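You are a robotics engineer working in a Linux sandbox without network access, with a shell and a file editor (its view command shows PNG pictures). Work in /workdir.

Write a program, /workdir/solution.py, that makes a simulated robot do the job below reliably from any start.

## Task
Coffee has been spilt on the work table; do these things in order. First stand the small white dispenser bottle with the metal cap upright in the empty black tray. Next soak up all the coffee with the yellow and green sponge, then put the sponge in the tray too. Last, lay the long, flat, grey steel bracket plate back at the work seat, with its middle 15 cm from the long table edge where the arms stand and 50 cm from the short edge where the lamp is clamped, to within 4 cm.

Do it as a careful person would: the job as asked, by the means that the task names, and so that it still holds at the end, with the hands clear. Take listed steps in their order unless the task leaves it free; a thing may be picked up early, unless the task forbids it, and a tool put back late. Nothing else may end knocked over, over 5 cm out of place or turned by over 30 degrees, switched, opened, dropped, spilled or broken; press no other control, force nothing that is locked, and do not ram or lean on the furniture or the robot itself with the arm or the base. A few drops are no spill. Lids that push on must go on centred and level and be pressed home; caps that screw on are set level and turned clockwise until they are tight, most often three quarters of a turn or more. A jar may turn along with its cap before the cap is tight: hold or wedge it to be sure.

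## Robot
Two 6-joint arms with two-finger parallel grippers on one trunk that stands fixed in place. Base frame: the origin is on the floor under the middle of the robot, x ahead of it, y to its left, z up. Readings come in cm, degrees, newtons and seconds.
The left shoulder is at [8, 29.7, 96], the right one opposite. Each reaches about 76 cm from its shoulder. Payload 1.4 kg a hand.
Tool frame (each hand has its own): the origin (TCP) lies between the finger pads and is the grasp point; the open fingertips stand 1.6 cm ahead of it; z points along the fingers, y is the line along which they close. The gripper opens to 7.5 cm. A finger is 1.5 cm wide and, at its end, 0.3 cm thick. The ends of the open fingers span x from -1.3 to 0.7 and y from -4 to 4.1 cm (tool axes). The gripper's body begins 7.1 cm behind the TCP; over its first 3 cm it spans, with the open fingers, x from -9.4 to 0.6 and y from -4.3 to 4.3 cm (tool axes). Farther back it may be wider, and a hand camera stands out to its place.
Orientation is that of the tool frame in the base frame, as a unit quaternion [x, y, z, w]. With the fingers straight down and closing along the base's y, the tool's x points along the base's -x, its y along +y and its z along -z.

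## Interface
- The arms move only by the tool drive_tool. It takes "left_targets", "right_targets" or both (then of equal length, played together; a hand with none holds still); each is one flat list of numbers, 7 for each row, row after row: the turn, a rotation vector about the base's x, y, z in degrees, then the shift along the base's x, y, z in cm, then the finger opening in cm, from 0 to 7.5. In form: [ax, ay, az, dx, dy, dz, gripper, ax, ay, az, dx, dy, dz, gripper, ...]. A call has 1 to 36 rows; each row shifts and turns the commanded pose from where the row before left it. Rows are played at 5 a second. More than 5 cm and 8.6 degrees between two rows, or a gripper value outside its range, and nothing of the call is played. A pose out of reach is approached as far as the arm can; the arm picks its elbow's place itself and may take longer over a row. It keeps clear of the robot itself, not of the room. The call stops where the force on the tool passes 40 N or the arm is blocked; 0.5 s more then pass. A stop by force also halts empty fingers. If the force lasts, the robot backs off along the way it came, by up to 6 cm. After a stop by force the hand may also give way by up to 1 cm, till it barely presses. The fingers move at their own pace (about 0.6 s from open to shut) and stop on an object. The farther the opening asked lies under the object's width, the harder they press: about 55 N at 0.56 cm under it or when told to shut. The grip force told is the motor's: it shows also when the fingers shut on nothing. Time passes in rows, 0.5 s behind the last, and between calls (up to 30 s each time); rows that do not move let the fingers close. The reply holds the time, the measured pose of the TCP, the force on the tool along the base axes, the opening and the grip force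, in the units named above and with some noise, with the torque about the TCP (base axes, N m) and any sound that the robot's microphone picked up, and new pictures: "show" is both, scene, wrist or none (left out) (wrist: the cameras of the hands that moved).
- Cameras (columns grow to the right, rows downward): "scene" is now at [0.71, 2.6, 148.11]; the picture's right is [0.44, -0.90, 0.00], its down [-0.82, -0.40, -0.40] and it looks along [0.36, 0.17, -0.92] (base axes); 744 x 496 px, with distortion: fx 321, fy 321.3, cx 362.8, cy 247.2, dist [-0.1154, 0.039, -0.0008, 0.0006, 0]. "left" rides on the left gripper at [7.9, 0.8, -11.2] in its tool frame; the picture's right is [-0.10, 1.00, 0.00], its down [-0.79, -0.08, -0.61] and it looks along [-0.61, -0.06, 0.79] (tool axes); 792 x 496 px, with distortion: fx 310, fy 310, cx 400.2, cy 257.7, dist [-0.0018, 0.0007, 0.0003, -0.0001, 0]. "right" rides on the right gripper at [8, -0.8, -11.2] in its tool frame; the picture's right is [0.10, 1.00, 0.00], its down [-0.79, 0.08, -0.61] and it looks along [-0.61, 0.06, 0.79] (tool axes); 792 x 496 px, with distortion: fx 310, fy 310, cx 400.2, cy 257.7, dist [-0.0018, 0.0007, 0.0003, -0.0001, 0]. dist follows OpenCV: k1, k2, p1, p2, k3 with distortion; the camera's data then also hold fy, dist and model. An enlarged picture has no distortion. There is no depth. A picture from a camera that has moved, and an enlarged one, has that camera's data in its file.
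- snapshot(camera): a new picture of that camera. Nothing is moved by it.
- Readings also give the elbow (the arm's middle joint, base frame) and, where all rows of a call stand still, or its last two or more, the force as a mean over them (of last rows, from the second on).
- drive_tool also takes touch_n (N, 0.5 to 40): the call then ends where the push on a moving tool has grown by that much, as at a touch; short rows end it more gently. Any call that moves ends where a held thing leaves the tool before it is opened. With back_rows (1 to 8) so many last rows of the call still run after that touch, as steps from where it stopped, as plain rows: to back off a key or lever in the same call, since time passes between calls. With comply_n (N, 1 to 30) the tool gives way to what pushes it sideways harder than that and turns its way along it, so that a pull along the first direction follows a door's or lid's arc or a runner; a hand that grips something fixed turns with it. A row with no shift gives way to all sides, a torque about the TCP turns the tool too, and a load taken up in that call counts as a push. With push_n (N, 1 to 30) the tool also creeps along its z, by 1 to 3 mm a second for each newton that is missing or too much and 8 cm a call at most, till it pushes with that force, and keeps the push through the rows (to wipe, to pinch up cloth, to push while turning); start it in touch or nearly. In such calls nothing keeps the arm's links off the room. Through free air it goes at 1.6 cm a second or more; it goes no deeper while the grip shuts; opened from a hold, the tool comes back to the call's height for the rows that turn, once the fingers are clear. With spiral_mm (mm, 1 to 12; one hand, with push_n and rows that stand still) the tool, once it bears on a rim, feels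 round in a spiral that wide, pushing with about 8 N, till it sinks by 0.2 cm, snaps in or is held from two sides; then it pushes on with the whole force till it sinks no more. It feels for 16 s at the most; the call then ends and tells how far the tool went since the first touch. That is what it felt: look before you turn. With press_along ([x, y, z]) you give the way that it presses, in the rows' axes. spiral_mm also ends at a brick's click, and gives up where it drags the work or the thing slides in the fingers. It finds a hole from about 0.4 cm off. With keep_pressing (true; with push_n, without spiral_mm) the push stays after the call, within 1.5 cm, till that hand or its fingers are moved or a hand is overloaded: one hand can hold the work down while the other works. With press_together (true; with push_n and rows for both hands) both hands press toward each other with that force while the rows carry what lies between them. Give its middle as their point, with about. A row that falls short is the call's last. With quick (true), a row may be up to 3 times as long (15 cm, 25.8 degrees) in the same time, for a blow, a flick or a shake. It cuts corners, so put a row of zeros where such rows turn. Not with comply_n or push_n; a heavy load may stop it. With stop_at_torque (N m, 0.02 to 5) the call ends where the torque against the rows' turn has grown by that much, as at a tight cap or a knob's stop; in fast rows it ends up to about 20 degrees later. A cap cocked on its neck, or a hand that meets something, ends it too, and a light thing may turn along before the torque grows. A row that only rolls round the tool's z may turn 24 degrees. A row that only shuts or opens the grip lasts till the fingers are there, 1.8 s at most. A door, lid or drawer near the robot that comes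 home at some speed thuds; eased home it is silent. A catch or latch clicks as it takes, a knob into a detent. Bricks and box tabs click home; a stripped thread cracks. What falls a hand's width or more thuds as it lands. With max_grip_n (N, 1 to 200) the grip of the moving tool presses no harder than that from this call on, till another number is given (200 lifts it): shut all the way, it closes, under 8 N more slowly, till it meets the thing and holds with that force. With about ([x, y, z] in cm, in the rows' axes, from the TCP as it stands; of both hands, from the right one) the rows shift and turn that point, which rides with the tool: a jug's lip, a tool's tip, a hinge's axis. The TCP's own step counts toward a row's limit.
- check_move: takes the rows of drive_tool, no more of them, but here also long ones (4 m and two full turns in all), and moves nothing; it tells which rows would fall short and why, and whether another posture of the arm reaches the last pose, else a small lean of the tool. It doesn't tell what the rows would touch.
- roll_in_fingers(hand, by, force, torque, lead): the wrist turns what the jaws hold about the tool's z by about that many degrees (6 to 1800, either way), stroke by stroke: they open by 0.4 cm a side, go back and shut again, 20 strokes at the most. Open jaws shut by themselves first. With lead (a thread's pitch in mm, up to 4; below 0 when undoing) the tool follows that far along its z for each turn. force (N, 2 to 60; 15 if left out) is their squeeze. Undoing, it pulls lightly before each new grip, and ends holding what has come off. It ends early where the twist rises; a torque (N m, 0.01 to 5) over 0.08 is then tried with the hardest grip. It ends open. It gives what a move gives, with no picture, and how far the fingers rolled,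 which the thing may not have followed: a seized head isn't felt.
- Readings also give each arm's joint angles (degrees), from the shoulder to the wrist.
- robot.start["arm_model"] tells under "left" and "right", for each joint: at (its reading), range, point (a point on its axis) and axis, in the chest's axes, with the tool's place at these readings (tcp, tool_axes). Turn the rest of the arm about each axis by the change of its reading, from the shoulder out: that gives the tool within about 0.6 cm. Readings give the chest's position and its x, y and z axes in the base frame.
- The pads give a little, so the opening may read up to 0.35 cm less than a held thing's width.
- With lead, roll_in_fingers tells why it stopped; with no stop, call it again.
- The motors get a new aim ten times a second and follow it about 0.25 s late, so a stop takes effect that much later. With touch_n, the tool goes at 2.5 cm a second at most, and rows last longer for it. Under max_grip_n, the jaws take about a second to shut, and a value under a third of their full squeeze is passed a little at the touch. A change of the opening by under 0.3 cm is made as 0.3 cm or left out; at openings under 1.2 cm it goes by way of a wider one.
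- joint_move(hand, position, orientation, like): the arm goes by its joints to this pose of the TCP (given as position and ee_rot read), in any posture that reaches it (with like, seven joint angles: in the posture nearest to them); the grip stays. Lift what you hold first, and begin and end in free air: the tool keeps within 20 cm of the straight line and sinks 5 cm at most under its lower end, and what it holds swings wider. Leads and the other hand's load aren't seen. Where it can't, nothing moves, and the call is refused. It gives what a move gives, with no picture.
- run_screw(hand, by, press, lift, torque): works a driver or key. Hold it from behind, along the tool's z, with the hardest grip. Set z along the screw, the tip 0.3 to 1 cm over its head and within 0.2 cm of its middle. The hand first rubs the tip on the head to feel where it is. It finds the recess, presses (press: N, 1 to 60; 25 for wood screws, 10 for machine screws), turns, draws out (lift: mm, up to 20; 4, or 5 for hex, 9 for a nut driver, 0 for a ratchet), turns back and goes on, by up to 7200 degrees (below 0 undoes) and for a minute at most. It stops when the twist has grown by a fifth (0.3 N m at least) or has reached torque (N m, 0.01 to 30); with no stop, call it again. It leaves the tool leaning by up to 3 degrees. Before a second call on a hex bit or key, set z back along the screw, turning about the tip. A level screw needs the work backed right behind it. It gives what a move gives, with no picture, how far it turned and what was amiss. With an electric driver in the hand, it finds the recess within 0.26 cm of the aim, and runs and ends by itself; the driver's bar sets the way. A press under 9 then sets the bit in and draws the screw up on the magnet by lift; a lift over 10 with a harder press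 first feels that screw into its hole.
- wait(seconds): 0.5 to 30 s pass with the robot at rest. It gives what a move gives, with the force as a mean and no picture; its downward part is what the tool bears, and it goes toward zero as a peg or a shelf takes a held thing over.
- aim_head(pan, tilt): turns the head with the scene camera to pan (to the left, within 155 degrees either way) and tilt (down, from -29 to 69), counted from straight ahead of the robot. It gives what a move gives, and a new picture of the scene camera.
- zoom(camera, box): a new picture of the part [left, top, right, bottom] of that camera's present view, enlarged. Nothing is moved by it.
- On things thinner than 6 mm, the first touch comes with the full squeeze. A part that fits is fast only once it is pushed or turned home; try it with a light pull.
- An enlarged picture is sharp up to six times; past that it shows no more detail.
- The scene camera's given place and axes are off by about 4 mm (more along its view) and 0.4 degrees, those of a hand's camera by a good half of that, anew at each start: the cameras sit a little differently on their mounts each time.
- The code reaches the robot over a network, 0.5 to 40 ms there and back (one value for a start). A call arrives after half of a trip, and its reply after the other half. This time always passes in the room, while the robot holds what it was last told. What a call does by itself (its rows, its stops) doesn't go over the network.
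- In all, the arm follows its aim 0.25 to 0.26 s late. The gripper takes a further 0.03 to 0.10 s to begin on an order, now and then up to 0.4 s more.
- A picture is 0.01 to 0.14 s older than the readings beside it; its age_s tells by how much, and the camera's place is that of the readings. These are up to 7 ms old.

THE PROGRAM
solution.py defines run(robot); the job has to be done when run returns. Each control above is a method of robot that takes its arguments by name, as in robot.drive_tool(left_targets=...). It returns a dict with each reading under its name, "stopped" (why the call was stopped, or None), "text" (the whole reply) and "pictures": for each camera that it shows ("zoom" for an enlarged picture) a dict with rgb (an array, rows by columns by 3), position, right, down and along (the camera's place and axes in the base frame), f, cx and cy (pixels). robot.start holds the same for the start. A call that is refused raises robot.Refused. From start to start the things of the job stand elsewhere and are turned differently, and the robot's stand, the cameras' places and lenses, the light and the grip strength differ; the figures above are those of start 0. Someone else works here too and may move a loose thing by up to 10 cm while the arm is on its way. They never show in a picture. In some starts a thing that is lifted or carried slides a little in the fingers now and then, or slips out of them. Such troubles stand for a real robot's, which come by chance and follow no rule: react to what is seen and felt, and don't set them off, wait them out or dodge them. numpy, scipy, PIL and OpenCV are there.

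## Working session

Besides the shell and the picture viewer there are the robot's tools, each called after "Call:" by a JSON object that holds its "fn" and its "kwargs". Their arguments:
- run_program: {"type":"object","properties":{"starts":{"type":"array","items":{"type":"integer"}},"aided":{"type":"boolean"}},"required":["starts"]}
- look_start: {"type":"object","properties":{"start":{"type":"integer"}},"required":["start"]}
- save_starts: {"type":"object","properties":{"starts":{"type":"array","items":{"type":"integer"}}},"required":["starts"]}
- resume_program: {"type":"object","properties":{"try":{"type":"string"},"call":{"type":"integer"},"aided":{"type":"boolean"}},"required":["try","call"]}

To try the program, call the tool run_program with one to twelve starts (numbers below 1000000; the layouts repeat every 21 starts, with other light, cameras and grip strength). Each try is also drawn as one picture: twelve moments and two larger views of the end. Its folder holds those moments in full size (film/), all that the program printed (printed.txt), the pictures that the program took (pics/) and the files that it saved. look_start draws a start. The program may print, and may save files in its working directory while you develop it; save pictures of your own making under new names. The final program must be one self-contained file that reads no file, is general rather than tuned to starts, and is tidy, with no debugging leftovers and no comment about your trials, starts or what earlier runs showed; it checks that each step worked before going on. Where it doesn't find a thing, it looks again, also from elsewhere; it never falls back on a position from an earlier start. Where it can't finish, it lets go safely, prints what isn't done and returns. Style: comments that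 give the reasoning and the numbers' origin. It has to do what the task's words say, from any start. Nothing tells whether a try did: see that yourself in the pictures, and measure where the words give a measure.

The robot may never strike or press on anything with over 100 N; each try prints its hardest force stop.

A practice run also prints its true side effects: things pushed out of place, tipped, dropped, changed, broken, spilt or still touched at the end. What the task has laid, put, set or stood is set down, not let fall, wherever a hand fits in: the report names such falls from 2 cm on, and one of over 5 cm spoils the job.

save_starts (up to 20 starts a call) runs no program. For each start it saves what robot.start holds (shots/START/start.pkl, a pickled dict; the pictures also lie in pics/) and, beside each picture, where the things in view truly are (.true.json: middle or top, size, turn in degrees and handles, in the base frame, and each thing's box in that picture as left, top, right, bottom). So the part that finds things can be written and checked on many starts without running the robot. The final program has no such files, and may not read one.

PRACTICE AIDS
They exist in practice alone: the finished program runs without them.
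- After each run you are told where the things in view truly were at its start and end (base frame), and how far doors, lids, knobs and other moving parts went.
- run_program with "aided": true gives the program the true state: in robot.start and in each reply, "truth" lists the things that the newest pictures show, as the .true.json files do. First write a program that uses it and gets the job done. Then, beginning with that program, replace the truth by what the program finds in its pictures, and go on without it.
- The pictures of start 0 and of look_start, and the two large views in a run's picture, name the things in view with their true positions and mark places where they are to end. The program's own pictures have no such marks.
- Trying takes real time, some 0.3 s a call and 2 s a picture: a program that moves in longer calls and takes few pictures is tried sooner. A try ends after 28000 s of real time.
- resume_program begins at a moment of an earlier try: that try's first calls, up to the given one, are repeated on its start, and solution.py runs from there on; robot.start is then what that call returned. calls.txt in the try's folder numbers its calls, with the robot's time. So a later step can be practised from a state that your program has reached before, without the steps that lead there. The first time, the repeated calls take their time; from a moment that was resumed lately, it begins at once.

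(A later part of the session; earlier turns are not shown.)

```bash
cd /workdir && ls && wc -l src/*.py dev.py && cat build.sh dev.py res.py mont.py
```

```text
base.py
build.sh
d.py
dev.py
e1.py
e2.py
e3.py
e4.py
geo.py
meas.py
mont.py
ovl.py
pics
res.py
runs
shots
solution.py
src
start0
t_plan.py
tv.py
tv2.py
v
x1.py
x2.py
  126 src/p1_head.py
  369 src/p2_vision.py
  211 src/p3_arm.py
  194 src/p4_plan.py
  310 src/p5_task.py
   16 dev.py
 1226 total
#!/bin/sh
cd /workdir; cat src/p1_head.py src/p2_vision.py src/p3_arm.py src/p4_plan.py src/p5_task.py > solution.py
[ -n "$1" ] && cat "$@" >> solution.py
python3 -c "import ast;ast.parse(open('solution.py').read())"; wc -l solution.py


# ---- development only
np.set_printoptions(suppress=True, linewidth=200)
_log = open("log.txt", "w")
def LOG(*a): print(*a, file=_log, flush=True)
_play = Arm.play
def _logged(self, steps, **options):
    try:
        _play(self, steps, **options)
    finally:
        LOG("    .", self.hand[0], len(steps), self.pose[:3, 3].round(1), difference(self.goal, self.pose).round(1), self.width, self.force)
_read = Arm.read
def _read2(self, reply):
    _read(self, reply); self.force = reply[self.hand + "_force"]; self.reply = reply
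Arm.play, Arm.read = _logged, _read2
import sys,glob,re
for d in sorted(glob.glob(f'runs/{sys.argv[1]}_*')):
    L=open(d+'/log.txt').read().splitlines(); pat=sys.argv[2] if len(sys.argv)>2 else r'^(seat|take|carry|UPSET|lanes|brown)|False$|tray \[|lowered'
    print('==',d); print('\n'.join(l[:150] for l in L if re.search(pat,l)))
import cv2,sys,glob,numpy as np
def mont(fs,out='v/a.png',cols=2,w=744,h=496):
    ims=[]
    for f in fs:
        im=cv2.resize(cv2.imread(f) if isinstance(f,str) else f,(w,h),interpolation=cv2.INTER_AREA)
        if isinstance(f,str): cv2.putText(im,f.split('/')[-1][:-4],(5,18),0,.6,(0,255,255),1)
        ims.append(im)
    while len(ims)%cols: ims.append(np.zeros_like(ims[0]))
    cv2.imwrite(out,np.vstack([np.hstack(ims[i:i+cols]) for i in range(0,len(ims),cols)]))
if __name__=='__main__':
    run=glob.glob(f'runs/{sys.argv[1]}_*')[0]; cols=int(sys.argv[2]); w=int(sys.argv[3])
    fs=[sorted(glob.glob(f'{run}/pics/{a}*.png'))[0] for a in sys.argv[4:]]
    mont(fs,cols=cols,w=w,h=w*2//3)
```

```bash
cd /workdir && cat src/p1_head.py src/p2_vision.py
```

```text
"""Clear up spilt coffee: bottle into the tray, wipe, sponge into the tray, bracket to the seat.

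The scene camera finds the things on the table. The hands are truly several degrees off their
readings, so each hand measures a thing again with its own camera before it grips; that gives the
thing's pose in the frame of the readings, in which the grip is then exact.
Lengths are in cm and angles in degrees. A pose is a 4 x 4 matrix in the base frame.
"""
import copy
import functools
import itertools

import cv2
import numpy as np
from scipy import ndimage, optimize
from scipy.spatial.transform import Rotation

TABLE = 75.0                 # height of the table top
SEAT = (15.0, 50.0)          # the task's distances from the near edge and from the lamp's edge

# Sizes of the things (length, width, height). A thing's frame lies in the middle of its underside.
BOTTLE = (5.6, 5.6, 9.2)
SPONGE = (9.5, 6.5, 3.2)
BRACKET = (15.4, 3.9, 0.3)
TRAY = (24.0, 17.0, 2.2)
TRAY_WALL, TRAY_FLOOR = 0.8, 0.4
LAMP_FOOT = (10.0, 12.0, 3.6)        # with the switch on it; the pole stands in its middle
POLE_RADIUS = 1.1
SIZES = {"bottle": BOTTLE, "sponge": SPONGE, "bracket": BRACKET, "tray": TRAY, "lamp": LAMP_FOOT}
LOG = print

# The eleven black holes in the bracket's top, measured in enlarged pictures.
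HOLES = np.array([
    [-5.213, -0.324], [-3.301, -0.344], [-1.418, -0.361], [0.444, -0.378], [2.275, -0.395],
    [4.081, -0.411], [5.864, -0.430], [-1.993, 0.803], [-0.037, 0.804], [1.895, 0.808],
    [3.794, 0.809]])
HOLES = np.c_[HOLES, np.full(len(HOLES), BRACKET[2])]


class Upset(Exception):
    """Something did not go as planned; the step is begun again."""


class Failed(Exception):
    """A step cannot be done."""


# ------------------------------------------------------------------------------------ geometry

def shift(x=0.0, y=0.0, z=0.0):
    pose = np.eye(4)
    pose[:3, 3] = x, y, z
    return pose


def turn(x=0.0, y=0.0, z=0.0):
    """The turn by this rotation vector."""
    pose = np.eye(4)
    pose[:3, :3] = Rotation.from_rotvec([x, y, z], degrees=True).as_matrix()
    return pose


def standing(x, y, yaw, z=TABLE):
    return shift(x, y, z) @ turn(z=yaw)


def inverse(pose):
    return np.linalg.inv(pose)


def apply(pose, points):
    return np.asarray(points, float) @ pose[:3, :3].T + pose[:3, 3]


def yaw_of(pose):
    return np.degrees(np.arctan2(pose[1, 0], pose[0, 0]))


def difference(a, b):
    """The step from pose a to pose b as a row gives it: rotation vector, then shift."""
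    spin = Rotation.from_matrix(b[:3, :3] @ a[:3, :3].T).as_rotvec(degrees=True)
    return np.r_[spin, b[:3, 3] - a[:3, 3]]


def stepped(pose, step):
    """The pose turned about its own origin and shifted; the reverse of difference()."""
    result = turn(*step[:3]) @ pose
    result[:3, 3] = pose[:3, 3] + step[3:]
    return result


def apart(a, b):
    """The distance of two poses, seen from above."""
    return np.hypot(*(a[:2, 3] - b[:2, 3]))


def grid(*axes):
    return np.array(list(itertools.product(*axes)), float)


def skin(size):
    """Points all over a box of this size, about 2 cm apart."""
    return grid(*(np.linspace(0, side, int(side / 2) + 2) for side in size)) - [size[0] / 2, size[1] / 2, 0]


def block(length, width, bottom, top, corner, edge=0.0):
    """Points whose convex hull is a block with rounded corners and rounded top and bottom edges."""
    angles = np.radians(np.arange(0, 360, 15) + 7.5)
    around = np.c_[np.cos(angles), np.sin(angles)]
    core = np.sign(around) * [length / 2 - corner, width / 2 - corner]
    rings = []
    for slope in np.radians([0, 45, 90] if edge else [0]):
        ring = core + around * (corner - edge * (1 - np.cos(slope)))
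        for z in (bottom + edge * (1 - np.sin(slope)), top - edge * (1 - np.sin(slope))):
            rings.append(np.c_[ring, np.full(len(ring), z)])
    return np.vstack(rings)


def cylinder(radius, bottom, top):
    return block(2 * radius, 2 * radius, bottom, top, radius)


# Shapes as the cameras see them: convex parts, each of which hides the outlines of the later ones.
BOTTLE_SHAPE = [cylinder(2.55, 8.95, 9.2), block(5.6, 5.6, 0.0, 7.4, 0.7, 0.6)]
SPONGE_SHAPE = [block(9.5, 6.5, 2.6, 3.2, 0.9, 0.2)]          # the green layer alone
TRAY_SHAPE = [block(24.0, 17.0, 0.0, 2.2, 1.0)]
LAMP_SHAPE = [cylinder(POLE_RADIUS, 3.0, 45.0), block(10.0, 12.0, 0.0, 3.0, 0.6, 0.5)]


# -------------------------------------------------------------------------------------- vision

def project(pic, points):
    """The pixels at which a picture shows these points."""
    rays = np.asarray(points, float) - pic["position"]
    depth = np.maximum(rays @ pic["along"], 0.1)
    x, y = rays @ pic["right"] / depth, rays @ pic["down"] / depth
    k1, k2, p1, p2, k3 = pic.get("dist", np.zeros(5))
    r2 = np.minimum(x * x + y * y, 4.0)          # the lens formula holds only near the picture
    gain = 1 + r2 * (k1 + r2 * (k2 + r2 * k3))
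    u = x * gain + 2 * p1 * x * y + p2 * (r2 + 2 * x * x)
    v = y * gain + 2 * p2 * x * y + p1 * (r2 + 2 * y * y)
    return np.stack([pic["cx"] + pic["f"] * u, pic["cy"] + pic.get("fy", pic["f"]) * v], -1)


def logs(rgb, blur=0.0):
    """Log colours, in which light, shade and colour cast are mere offsets (12 tames dark grain)."""
    rgb = rgb.astype(np.float32)
    return np.log((cv2.GaussianBlur(rgb, (0, 0), blur) if blur else rgb) + 12)


def greenness(colour):
    return colour[..., 1] - np.maximum(colour[..., 0], colour[..., 2])


def coffee_brown(colour):
    """Whether a colour, relative to the table's, is that of coffee; yellow is as green as it is red."""
    return (colour[..., 0] - colour[..., 1] > 0.22) & (colour[..., 1] - colour[..., 2] > 0.2)


class TopView:
    """The level plane at height z, seen from straight above. Rows go along x, columns along y."""

    def __init__(self, pic, area, cell, z=TABLE):
        self.cell = cell
        self.x, self.y = np.arange(*area[:2], cell), np.arange(*area[2:], cell)
        self.xy = np.stack(np.meshgrid(self.x, self.y, indexing="ij"), -1)
        uv = project(pic, np.dstack([self.xy, np.full(self.xy.shape[:2], z)])).astype(np.float32)
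        height, width = pic["rgb"].shape[:2]
        self.seen = ((uv >= 0) & (uv <= [width - 1, height - 1])).all(-1)
        pixels = np.median(np.linalg.norm(np.diff(uv, axis=1), axis=-1))
        colour = cv2.remap(logs(pic["rgb"], max(0.6, 0.4 * pixels)), uv[..., 0], uv[..., 1],
                           cv2.INTER_LINEAR, borderMode=cv2.BORDER_REPLICATE)
        # The bare table is the brighter half of the view; colours are given relative to it.
        light = colour.mean(-1)
        bare = self.seen & (light >= np.median(light[self.seen] if self.seen.any() else light))
        self.colour = colour - (np.median(colour[bare], axis=0) if bare.any() else 0)
        self.light = self.colour.mean(-1)

    def at(self, points):
        """The colours at these points."""
        rows, cols = np.int32(np.round((points[:, :2] - self.xy[0, 0]) / self.cell)).T
        return self.colour[rows, cols]

    def matches(self, value, size, rim, yaws, count=1, hollow=False):
        """The places (x, y, yaw, contrast) where a rectangle's value stands out most from its rim."""
        reach = int((np.hypot(*size) / 2 + 1.5 * rim) / self.cell) + 1
        u, v = np.mgrid[-reach:reach + 1, -reach:reach + 1] * self.cell
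        value = np.where(self.seen, value, 0).astype(np.float32)
        scores = []
        for yaw in np.radians(yaws):
            along = np.abs(u * np.cos(yaw) + v * np.sin(yaw)) - size[0] / 2
            across = np.abs(v * np.cos(yaw) - u * np.sin(yaw)) - size[1] / 2
            out = np.maximum(along, across)
            inner = (out < 0) & (out > (-rim if hollow else -np.inf))
            outer = (out > 0.3 * rim) & (out < 1.3 * rim)
            # Each half of the rim counts alone, so that a mere edge of something is no match.
            side = v * np.cos(yaw) - u * np.sin(yaw) > 0
            scores.append(np.minimum(*[
                cv2.filter2D(value, -1, np.float32(inner / inner.sum() - half / half.sum()))
                for half in (outer & side, outer & ~side)]))
        best, which = np.max(scores, axis=0), np.argmax(scores, axis=0)
        found = []
        for _ in range(count):
            at = np.unravel_index(best.argmax(), best.shape)
            found.append((*self.xy[at], yaws[which[at]], best[at]))
            best[np.linalg.norm(self.xy - self.xy[at], axis=-1) < size[0] / 2] = -np.inf
        return found


def straight_edge(view, axis, outward):
    """Where the table ends across this axis: the line with the greatest fall of light.

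    Returns two points of the line and the fall. The better half of the line counts, since
    things and arms hide parts of it.
    """
    light = np.moveaxis(np.where(view.seen, view.light, np.nan), axis, 0)
    across, along = (view.x, view.y) if axis == 0 else (view.y, view.x)
    gap = int(round(0.6 / view.cell))
    fall = np.zeros_like(light)
    fall[gap:-gap] = np.nan_to_num(outward * (light[:-2 * gap] - light[2 * gap:]))
    best = (-np.inf, None)
    for slope in np.tan(np.radians(np.arange(-3, 3.1, 0.5))):
        lean = slope * (along - along.mean())
        rows = np.arange(len(across))[:, None] + lean / view.cell
        lines = ndimage.map_coordinates(fall, [rows, np.indices(rows.shape)[1]], order=1)
        lines = np.sort(np.minimum(lines, 0.6), axis=1)[:, len(along) // 2:].mean(1)
        near = np.maximum(lines - 0.8 * lines.max(), 0) * (abs(across - across[lines.argmax()]) < 1.5)
        if lines.max() > max(best[0], 0):
            ends = np.c_[np.average(across, weights=near) + lean[[0, -1]], along[[0, -1]]]
            best = (lines.max(), ends if axis == 0 else ends[:, ::-1])
    return best[1], best[0]


class Edges:
    """For eight directions, each pixel's distance to the nearest edge that runs that way."""

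    def __init__(self, pic, image, least, hidden=None):
        self.pic = pic
        image = np.atleast_3d(image).astype(np.float32)
        gx, gy = (np.atleast_3d(cv2.Sobel(image, cv2.CV_32F, *order, scale=1 / 8))
                  for order in ((1, 0), (0, 1)))
        strongest = (gx * gx + gy * gy).argmax(-1)[..., None]
        gx, gy = (np.take_along_axis(g, strongest, -1)[..., 0] for g in (gx, gy))
        least = max(least, 2.5 * np.median(np.hypot(gx, gy)))          # above the grain
        scaled = [np.int16(np.clip(g * 100 / least, -20000, 20000)) for g in (gx, gy)]
        edge = cv2.Canny(*scaled, 100, 170, L2gradient=True) > 0
        self.open = np.ones(edge.shape, bool) if hidden is None else ~hidden
        self.open[[0, -1]] = self.open[:, [0, -1]] = False
        way = np.arctan2(gx, -gy) * 8 / np.pi
        self.distance = np.array([
            cv2.distanceTransform(np.uint8(~(edge & self.open & (abs((way - k + 4) % 8 - 4) < 0.95))),
                                  cv2.DIST_L2, 5) for k in range(8)]).clip(0, 50)

    def pixels(self, points):
        uv = np.round(project(self.pic, points)).astype(int)
        return uv[..., 1].clip(0, self.open.shape[0] - 1), uv[..., 0].clip(0, self.open.shape[1] - 1)

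    def outline(self, shape, pose):
        """Points of the shape's outline from this camera, and the way it runs at each."""
        points, ways, hulls = [], [], []
        for part in shape:
            uv = project(self.pic, apply(pose, part)).astype(np.float32)
            ring = cv2.convexHull(uv, returnPoints=False)[:, 0]
            ring = np.r_[ring, ring[0]]
            sides = np.diff(uv[ring], axis=0)
            run = np.r_[0, np.cumsum(np.linalg.norm(sides, axis=1))]
            stops = np.linspace(0, run[-1], 120 if part is shape[-1] else 60, endpoint=False)
            samples = np.c_[tuple(np.interp(stops, run, part[ring, k]) for k in range(3))]
            sides = sides[np.searchsorted(run, stops, "right") - 1]
            free = [all(cv2.pointPolygonTest(hull, tuple(p), True) < -2 for hull in hulls)
                    for p in project(self.pic, apply(pose, samples))]
            points.append(samples[free])
            ways.append(np.round(np.arctan2(sides[free, 1], sides[free, 0]) * 8 / np.pi).astype(int) % 8)
            hulls.append(uv[ring])
        return np.vstack(points), np.concatenate(ways)

    def fit(self, shape, guesses, offsets, spread):
        """The pose near one of the guesses at which the shape's outline lies best on the edges.

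        Each guess is tried at all offsets; the best few are refined, within the spread (degrees,
        then cm) that is likely. Returns the pose and the share of the outline that is confirmed.
        """
        pixel = np.linalg.norm(guesses[0][:3, 3] - self.pic["position"]) / self.pic["f"]
        loose, tight = max(0.25 / pixel, 2.0), max(0.08 / pixel, 1.5)
        tried = []
        for guess in guesses:
            points, ways = self.outline(shape, guess)
            rows, cols = self.pixels(apply(guess, points) + offsets[:, None])
            near = np.exp(-0.5 * (self.distance[ways, rows, cols] / loose) ** 2)
            score = np.where(self.open[rows, cols], near, 0.3).mean(1)
            tried.append((score.max(), shift(*offsets[score.argmax()]) @ guess))
        tried.sort(key=lambda entry: -entry[0])
        return max((self.refine(shape, pose, spread, loose, tight) for _, pose in tried[:4]),
                   key=lambda entry: entry[1])

    def refine(self, shape, start, spread, loose, tight):
        def gaps(step):
            uv = project(self.pic, apply(stepped(start, step * spread), points))
            return ndimage.map_coordinates(self.distance, [ways, uv[:, 1], uv[:, 0]], order=1, cval=50)

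        def cost(step, scale):
            return -np.exp(-0.5 * (gaps(step) / scale) ** 2).sum() + 0.5 * step @ step

        step = np.zeros(6)
        for scale in (loose, tight):
            pose = stepped(start, step * spread)
            points, ways = self.outline(shape, pose)
            shown = self.open[self.pixels(apply(pose, points))]
            points, ways = points[shown], ways[shown]
            if shown.mean() < 0.3:
                return start, 0.0
            step = optimize.minimize(cost, step, (scale,), "L-BFGS-B",
                                     options={"eps": 0.01, "maxiter": 30}).x
        return stepped(start, step * spread), np.exp(-0.5 * (gaps(step) / tight) ** 2).mean()


def light_edges(pic, hidden=None):
    """Edges down to 0.6 % a pixel, as those of a white thing on the white table are."""
    return Edges(pic, logs(pic["rgb"], 1.2), 0.006, hidden)


def green_edges(pic, hidden=None):
    """The border of what is green; the sponge's top has a greenness of 0.3 to 0.5."""
    green = greenness(logs(pic["rgb"], 1.0)) > 0.14
    return Edges(pic, cv2.GaussianBlur(np.float32(green), (0, 0), 1.5), 0.08, hidden)


def dark_edges(pic, hidden=None):
    """The border of what is far darker than the table."""
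    light = logs(pic["rgb"], 0.8).mean(-1)
    dark = light < np.percentile(light, 70) - 0.75
    return Edges(pic, cv2.GaussianBlur(np.float32(dark), (0, 0), 1.5), 0.08, hidden)


def dark_spots(pic, place, radius):
    """Small black spots round a place: their pixels, and where they lie at the bracket's height."""
    size = 0.075 * pic["f"] / np.linalg.norm(place - pic["position"])          # a hole is 0.22 wide
    light = logs(pic["rgb"]).mean(-1)
    fine = cv2.GaussianBlur(light, (0, 0), max(0.7, 0.7 * size))
    width = 2 * int(2.5 * size + 2) + 1
    depth = cv2.morphologyEx(fine, cv2.MORPH_BLACKHAT,
                             cv2.getStructuringElement(cv2.MORPH_ELLIPSE, (width, width)))
    rows, cols = np.nonzero((depth == cv2.dilate(depth, np.ones((width, width)))) & (depth > 0.13))
    half, spots = width // 2, []
    for row, col in zip(rows, cols):
        patch = depth[max(row - half, 0):row + half + 1, max(col - half, 0):col + half + 1]
        if patch.shape != (width, width):
            continue
        weight = np.maximum(patch - 0.5 * depth[row, col], 0)
        if not (weight[[0, -1]].any() or weight[:, [0, -1]].any()):          # a dot and no line
            down, right = ndimage.center_of_mass(weight)
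            spots.append((col + right - half, row + down - half, depth[row, col]))
    uv = np.array(sorted(spots, key=lambda spot: -spot[2])).reshape(-1, 3)[:, :2]
    rays = (pic["along"] + np.outer(uv[:, 0] - pic["cx"], pic["right"]) / pic["f"]
            + np.outer(uv[:, 1] - pic["cy"], pic["down"]) / pic["f"])
    run = (place[2] + BRACKET[2] - pic["position"][2]) / np.minimum(rays[:, 2], -0.01)
    xy = (pic["position"] + rays * run[:, None])[:, :2]
    near = np.linalg.norm(xy - place[:2], axis=1) < radius
    return uv[near][:40], xy[near][:40]


def fit_holes(pic, place, radius, spread):
    """The bracket's pose from its holes in an enlarged picture, or None. Nine must be seen."""
    uv, xy = dark_spots(pic, place, radius)
    spots, holes = xy @ [1, 1j], HOLES[:, :2] @ [1, 1j]
    # Take each two spots for two holes of the long row and count the other holes that then fit.
    tried = []
    for (a, b), (i, j) in itertools.product(itertools.permutations(spots, 2), ((0, 5), (1, 6), (1, 4))):
        factor = (b - a) / (holes[j] - holes[i])
        if 0.75 < abs(factor) < 1.3:
            gaps = abs((a + factor * (holes - holes[i]))[:, None] - spots)
            tried.append((np.maximum(1 - (gaps.min(1) / 0.5) ** 2, 0).sum(), a - factor * holes[i],
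                          factor, gaps))
    if not tried:
        return None
    _, middle, factor, gaps = max(tried, key=lambda entry: entry[0])
    start = standing(middle.real, middle.imag, np.angle(factor, deg=True), place[2])
    pairs = np.nonzero(gaps.min(1) < 0.45)[0]
    seen = uv[gaps.argmin(1)]

    def misses(step):
        pixels = project(pic, apply(stepped(start, step * spread), HOLES[pairs])) - seen[pairs]
        return np.r_[pixels.ravel() / 0.3, step]          # a spot's middle is good to 0.3 pixels

    while len(pairs) >= 9:
        step = optimize.least_squares(misses, np.zeros(6)).x
        errors = 0.3 * np.linalg.norm(misses(step)[:-6].reshape(-1, 2), axis=1)
        if errors.max() < 1.5:
            return stepped(start, step * spread)
        pairs = np.delete(pairs, errors.argmax())
    return None


def covered(pic, parts):
    """The pixels that these convex clouds of points cover."""
    mask = np.zeros(pic["rgb"].shape[:2], np.uint8)
    for points in parts:
        cv2.fillConvexPoly(mask, cv2.convexHull(np.int32(project(pic, points))), 1)
    return mask > 0


def behind_gripper(pic, tool, opening):
    """The pixels of a hand's picture that its own fingers and their rail hide."""
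    finger = np.vstack([grid([-1.3, 0.9], [-0.2, 0.6], [1.8]), grid([-4, 1.2], [-0.3, 2.5], [-5, -7.5])])
    finger[:, 1] += opening / 2
    rail = grid([-4, 1.0], [-5, 5], [-5.3, -9.5])
    return covered(pic, [apply(tool, part) for part in (finger, finger * [1, -1, 1], rail)])


class View:
    """What one camera sees from where it now is; area is the part of the table to search."""

    def __init__(self, robot, camera, pic, area):
        self.robot, self.camera, self.pic, self.area = robot, camera, pic, area
        # How far a thing may seem turned and shifted; the hands' cameras are off by degrees.
        self.spread = np.array([0.3, 0.3, 4, 0.5, 0.5, 0.2] if camera == "scene" else [3, 3, 4, 1, 1, 0.7])

    def enlarged(self, points):
        uv, size = project(self.pic, points).reshape(-1, 2), np.array(self.pic["rgb"].shape[1::-1])
        low = np.clip(uv.min(0), 0, size - 40)
        box = [int(side) for side in (*low, *np.clip(uv.max(0), low + 40, size))]
        return self.robot.zoom(camera=self.camera, box=box)["pictures"]["zoom"]

    def close_up(self, name, pose, margin):
        length, width, height = SIZES[name]
        return self.enlarged(apply(pose, skin((length + 2 * margin, width + 2 * margin, height))))

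    def overview(self):
        return self.enlarged(grid(self.area[:2], self.area[2:], [TABLE, TABLE + 9]))

    def from_above(self, height=0.0):
        return TopView(self.overview, self.area, 0.25, TABLE + height)

    def confirm(self, name, pic, guess, turns, reach, hidden=None):
        """The thing's pose near the guess, if the picture bears it out; else None."""
        if name == "bracket":
            return fit_holes(pic, guess[:3, 3], 9 + reach, self.spread * [1, 1, 1, 2, 2, 2])
        shape, edges, least = {"bottle": (BOTTLE_SHAPE, light_edges, 0.6), "sponge": (SPONGE_SHAPE, green_edges, 0.6),
                               "tray": (TRAY_SHAPE, dark_edges, 0.45)}[name]
        steps = np.arange(-reach, reach + 0.01, 0.25)
        heights = [0] if self.camera == "scene" else [-0.6, 0, 0.6]
        pose, support = edges(pic, hidden).fit(shape, [guess @ turn(z=by) for by in turns],
                                               grid(steps, steps, heights), self.spread)
        LOG("  fit", name, self.camera, round(support, 2))
        return pose if support > least else None

    def tray(self):
        """A black rim."""
        top = self.from_above(TRAY[2])
        for x, y, yaw, _ in top.matches(np.clip(-top.light, 0, 1.2), TRAY[:2], 0.8, range(0, 180, 3), 2, True):
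            yield self.confirm("tray", self.overview, standing(x, y, yaw), (-2, 0, 2), 1)

    def sponge(self):
        """A green rectangle."""
        top = self.from_above(SPONGE[2])
        for x, y, yaw, _ in top.matches(np.clip(greenness(top.colour), 0, 0.3), SPONGE[:2], 1, range(0, 180, 10), 2):
            guess = standing(x, y, yaw)
            yield self.confirm("sponge", self.close_up("sponge", guess, 4), guess, (-5, 0, 5), 1)

    def bottle(self):
        """A pale blue disc at the cap's height, with the white body's outline under it."""
        top = self.from_above(BOTTLE[2])
        pale = (np.ptp(top.colour, axis=-1) < 0.4) & (top.light > -0.8)
        blue = np.clip(top.colour[..., 1:].min(-1) - top.colour[..., 0], 0, 0.2)
        for x, y, _, _ in top.matches(np.where(pale, blue, 0), (3.4, 3.4), 1.3, (0, 45), 4):
            guess = standing(x, y, 0)
            yield self.confirm("bottle", self.close_up("bottle", guess, 5), guess, range(0, 90, 6), 1.5)

    def bracket(self):
        """A bar a little bluer than the table, with the bracket's pattern of holes."""
        top = self.from_above()
        pale = ndimage.binary_erosion((np.ptp(top.colour, axis=-1) < 0.25) & (top.light > -0.6), iterations=2)
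        blue = np.clip(top.colour[..., 2] - top.colour[..., 0], -0.03, 0.08)
        for x, y, yaw, _ in top.matches(np.where(pale, blue, 0), (13, 3.2), 1, range(0, 180, 6), 6):
            guess = standing(x, y, yaw)
            yield self.confirm("bracket", self.close_up("bracket", guess, 4), guess, (), 3)

    def lamp(self):
        """A pole on a foot, somewhere along the right edge; the foot's middle is 3 cm from the edge."""
        guesses = [standing(x, self.area[2] + 3, 0) for x in np.arange(*self.area[:2], 4)]
        offsets = grid(np.arange(-2, 2, 0.25), np.arange(-2, 2, 0.25), [0])
        pose, support = light_edges(self.overview).fit(LAMP_SHAPE, guesses, offsets, self.spread / [1, 1, 4, 1, 1, 1])
        LOG("  fit lamp", round(support, 2))
        yield pose if support > 0.35 else None

    def puddle(self):
        """The points of the largest brown patch and of the drops round it."""
        top = self.from_above()
        brown = top.seen & coffee_brown(top.colour)
        patches, count = ndimage.label(brown)
        if count:
            largest = patches == 1 + np.bincount(patches.ravel())[1:].argmax()
            if largest.sum() * top.cell ** 2 > 10:          # cm², more than a tool's handle
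                spots = top.xy[brown & (ndimage.distance_transform_edt(~largest) * top.cell < 4)]
                yield np.c_[spots, np.full(len(spots), TABLE)]
```

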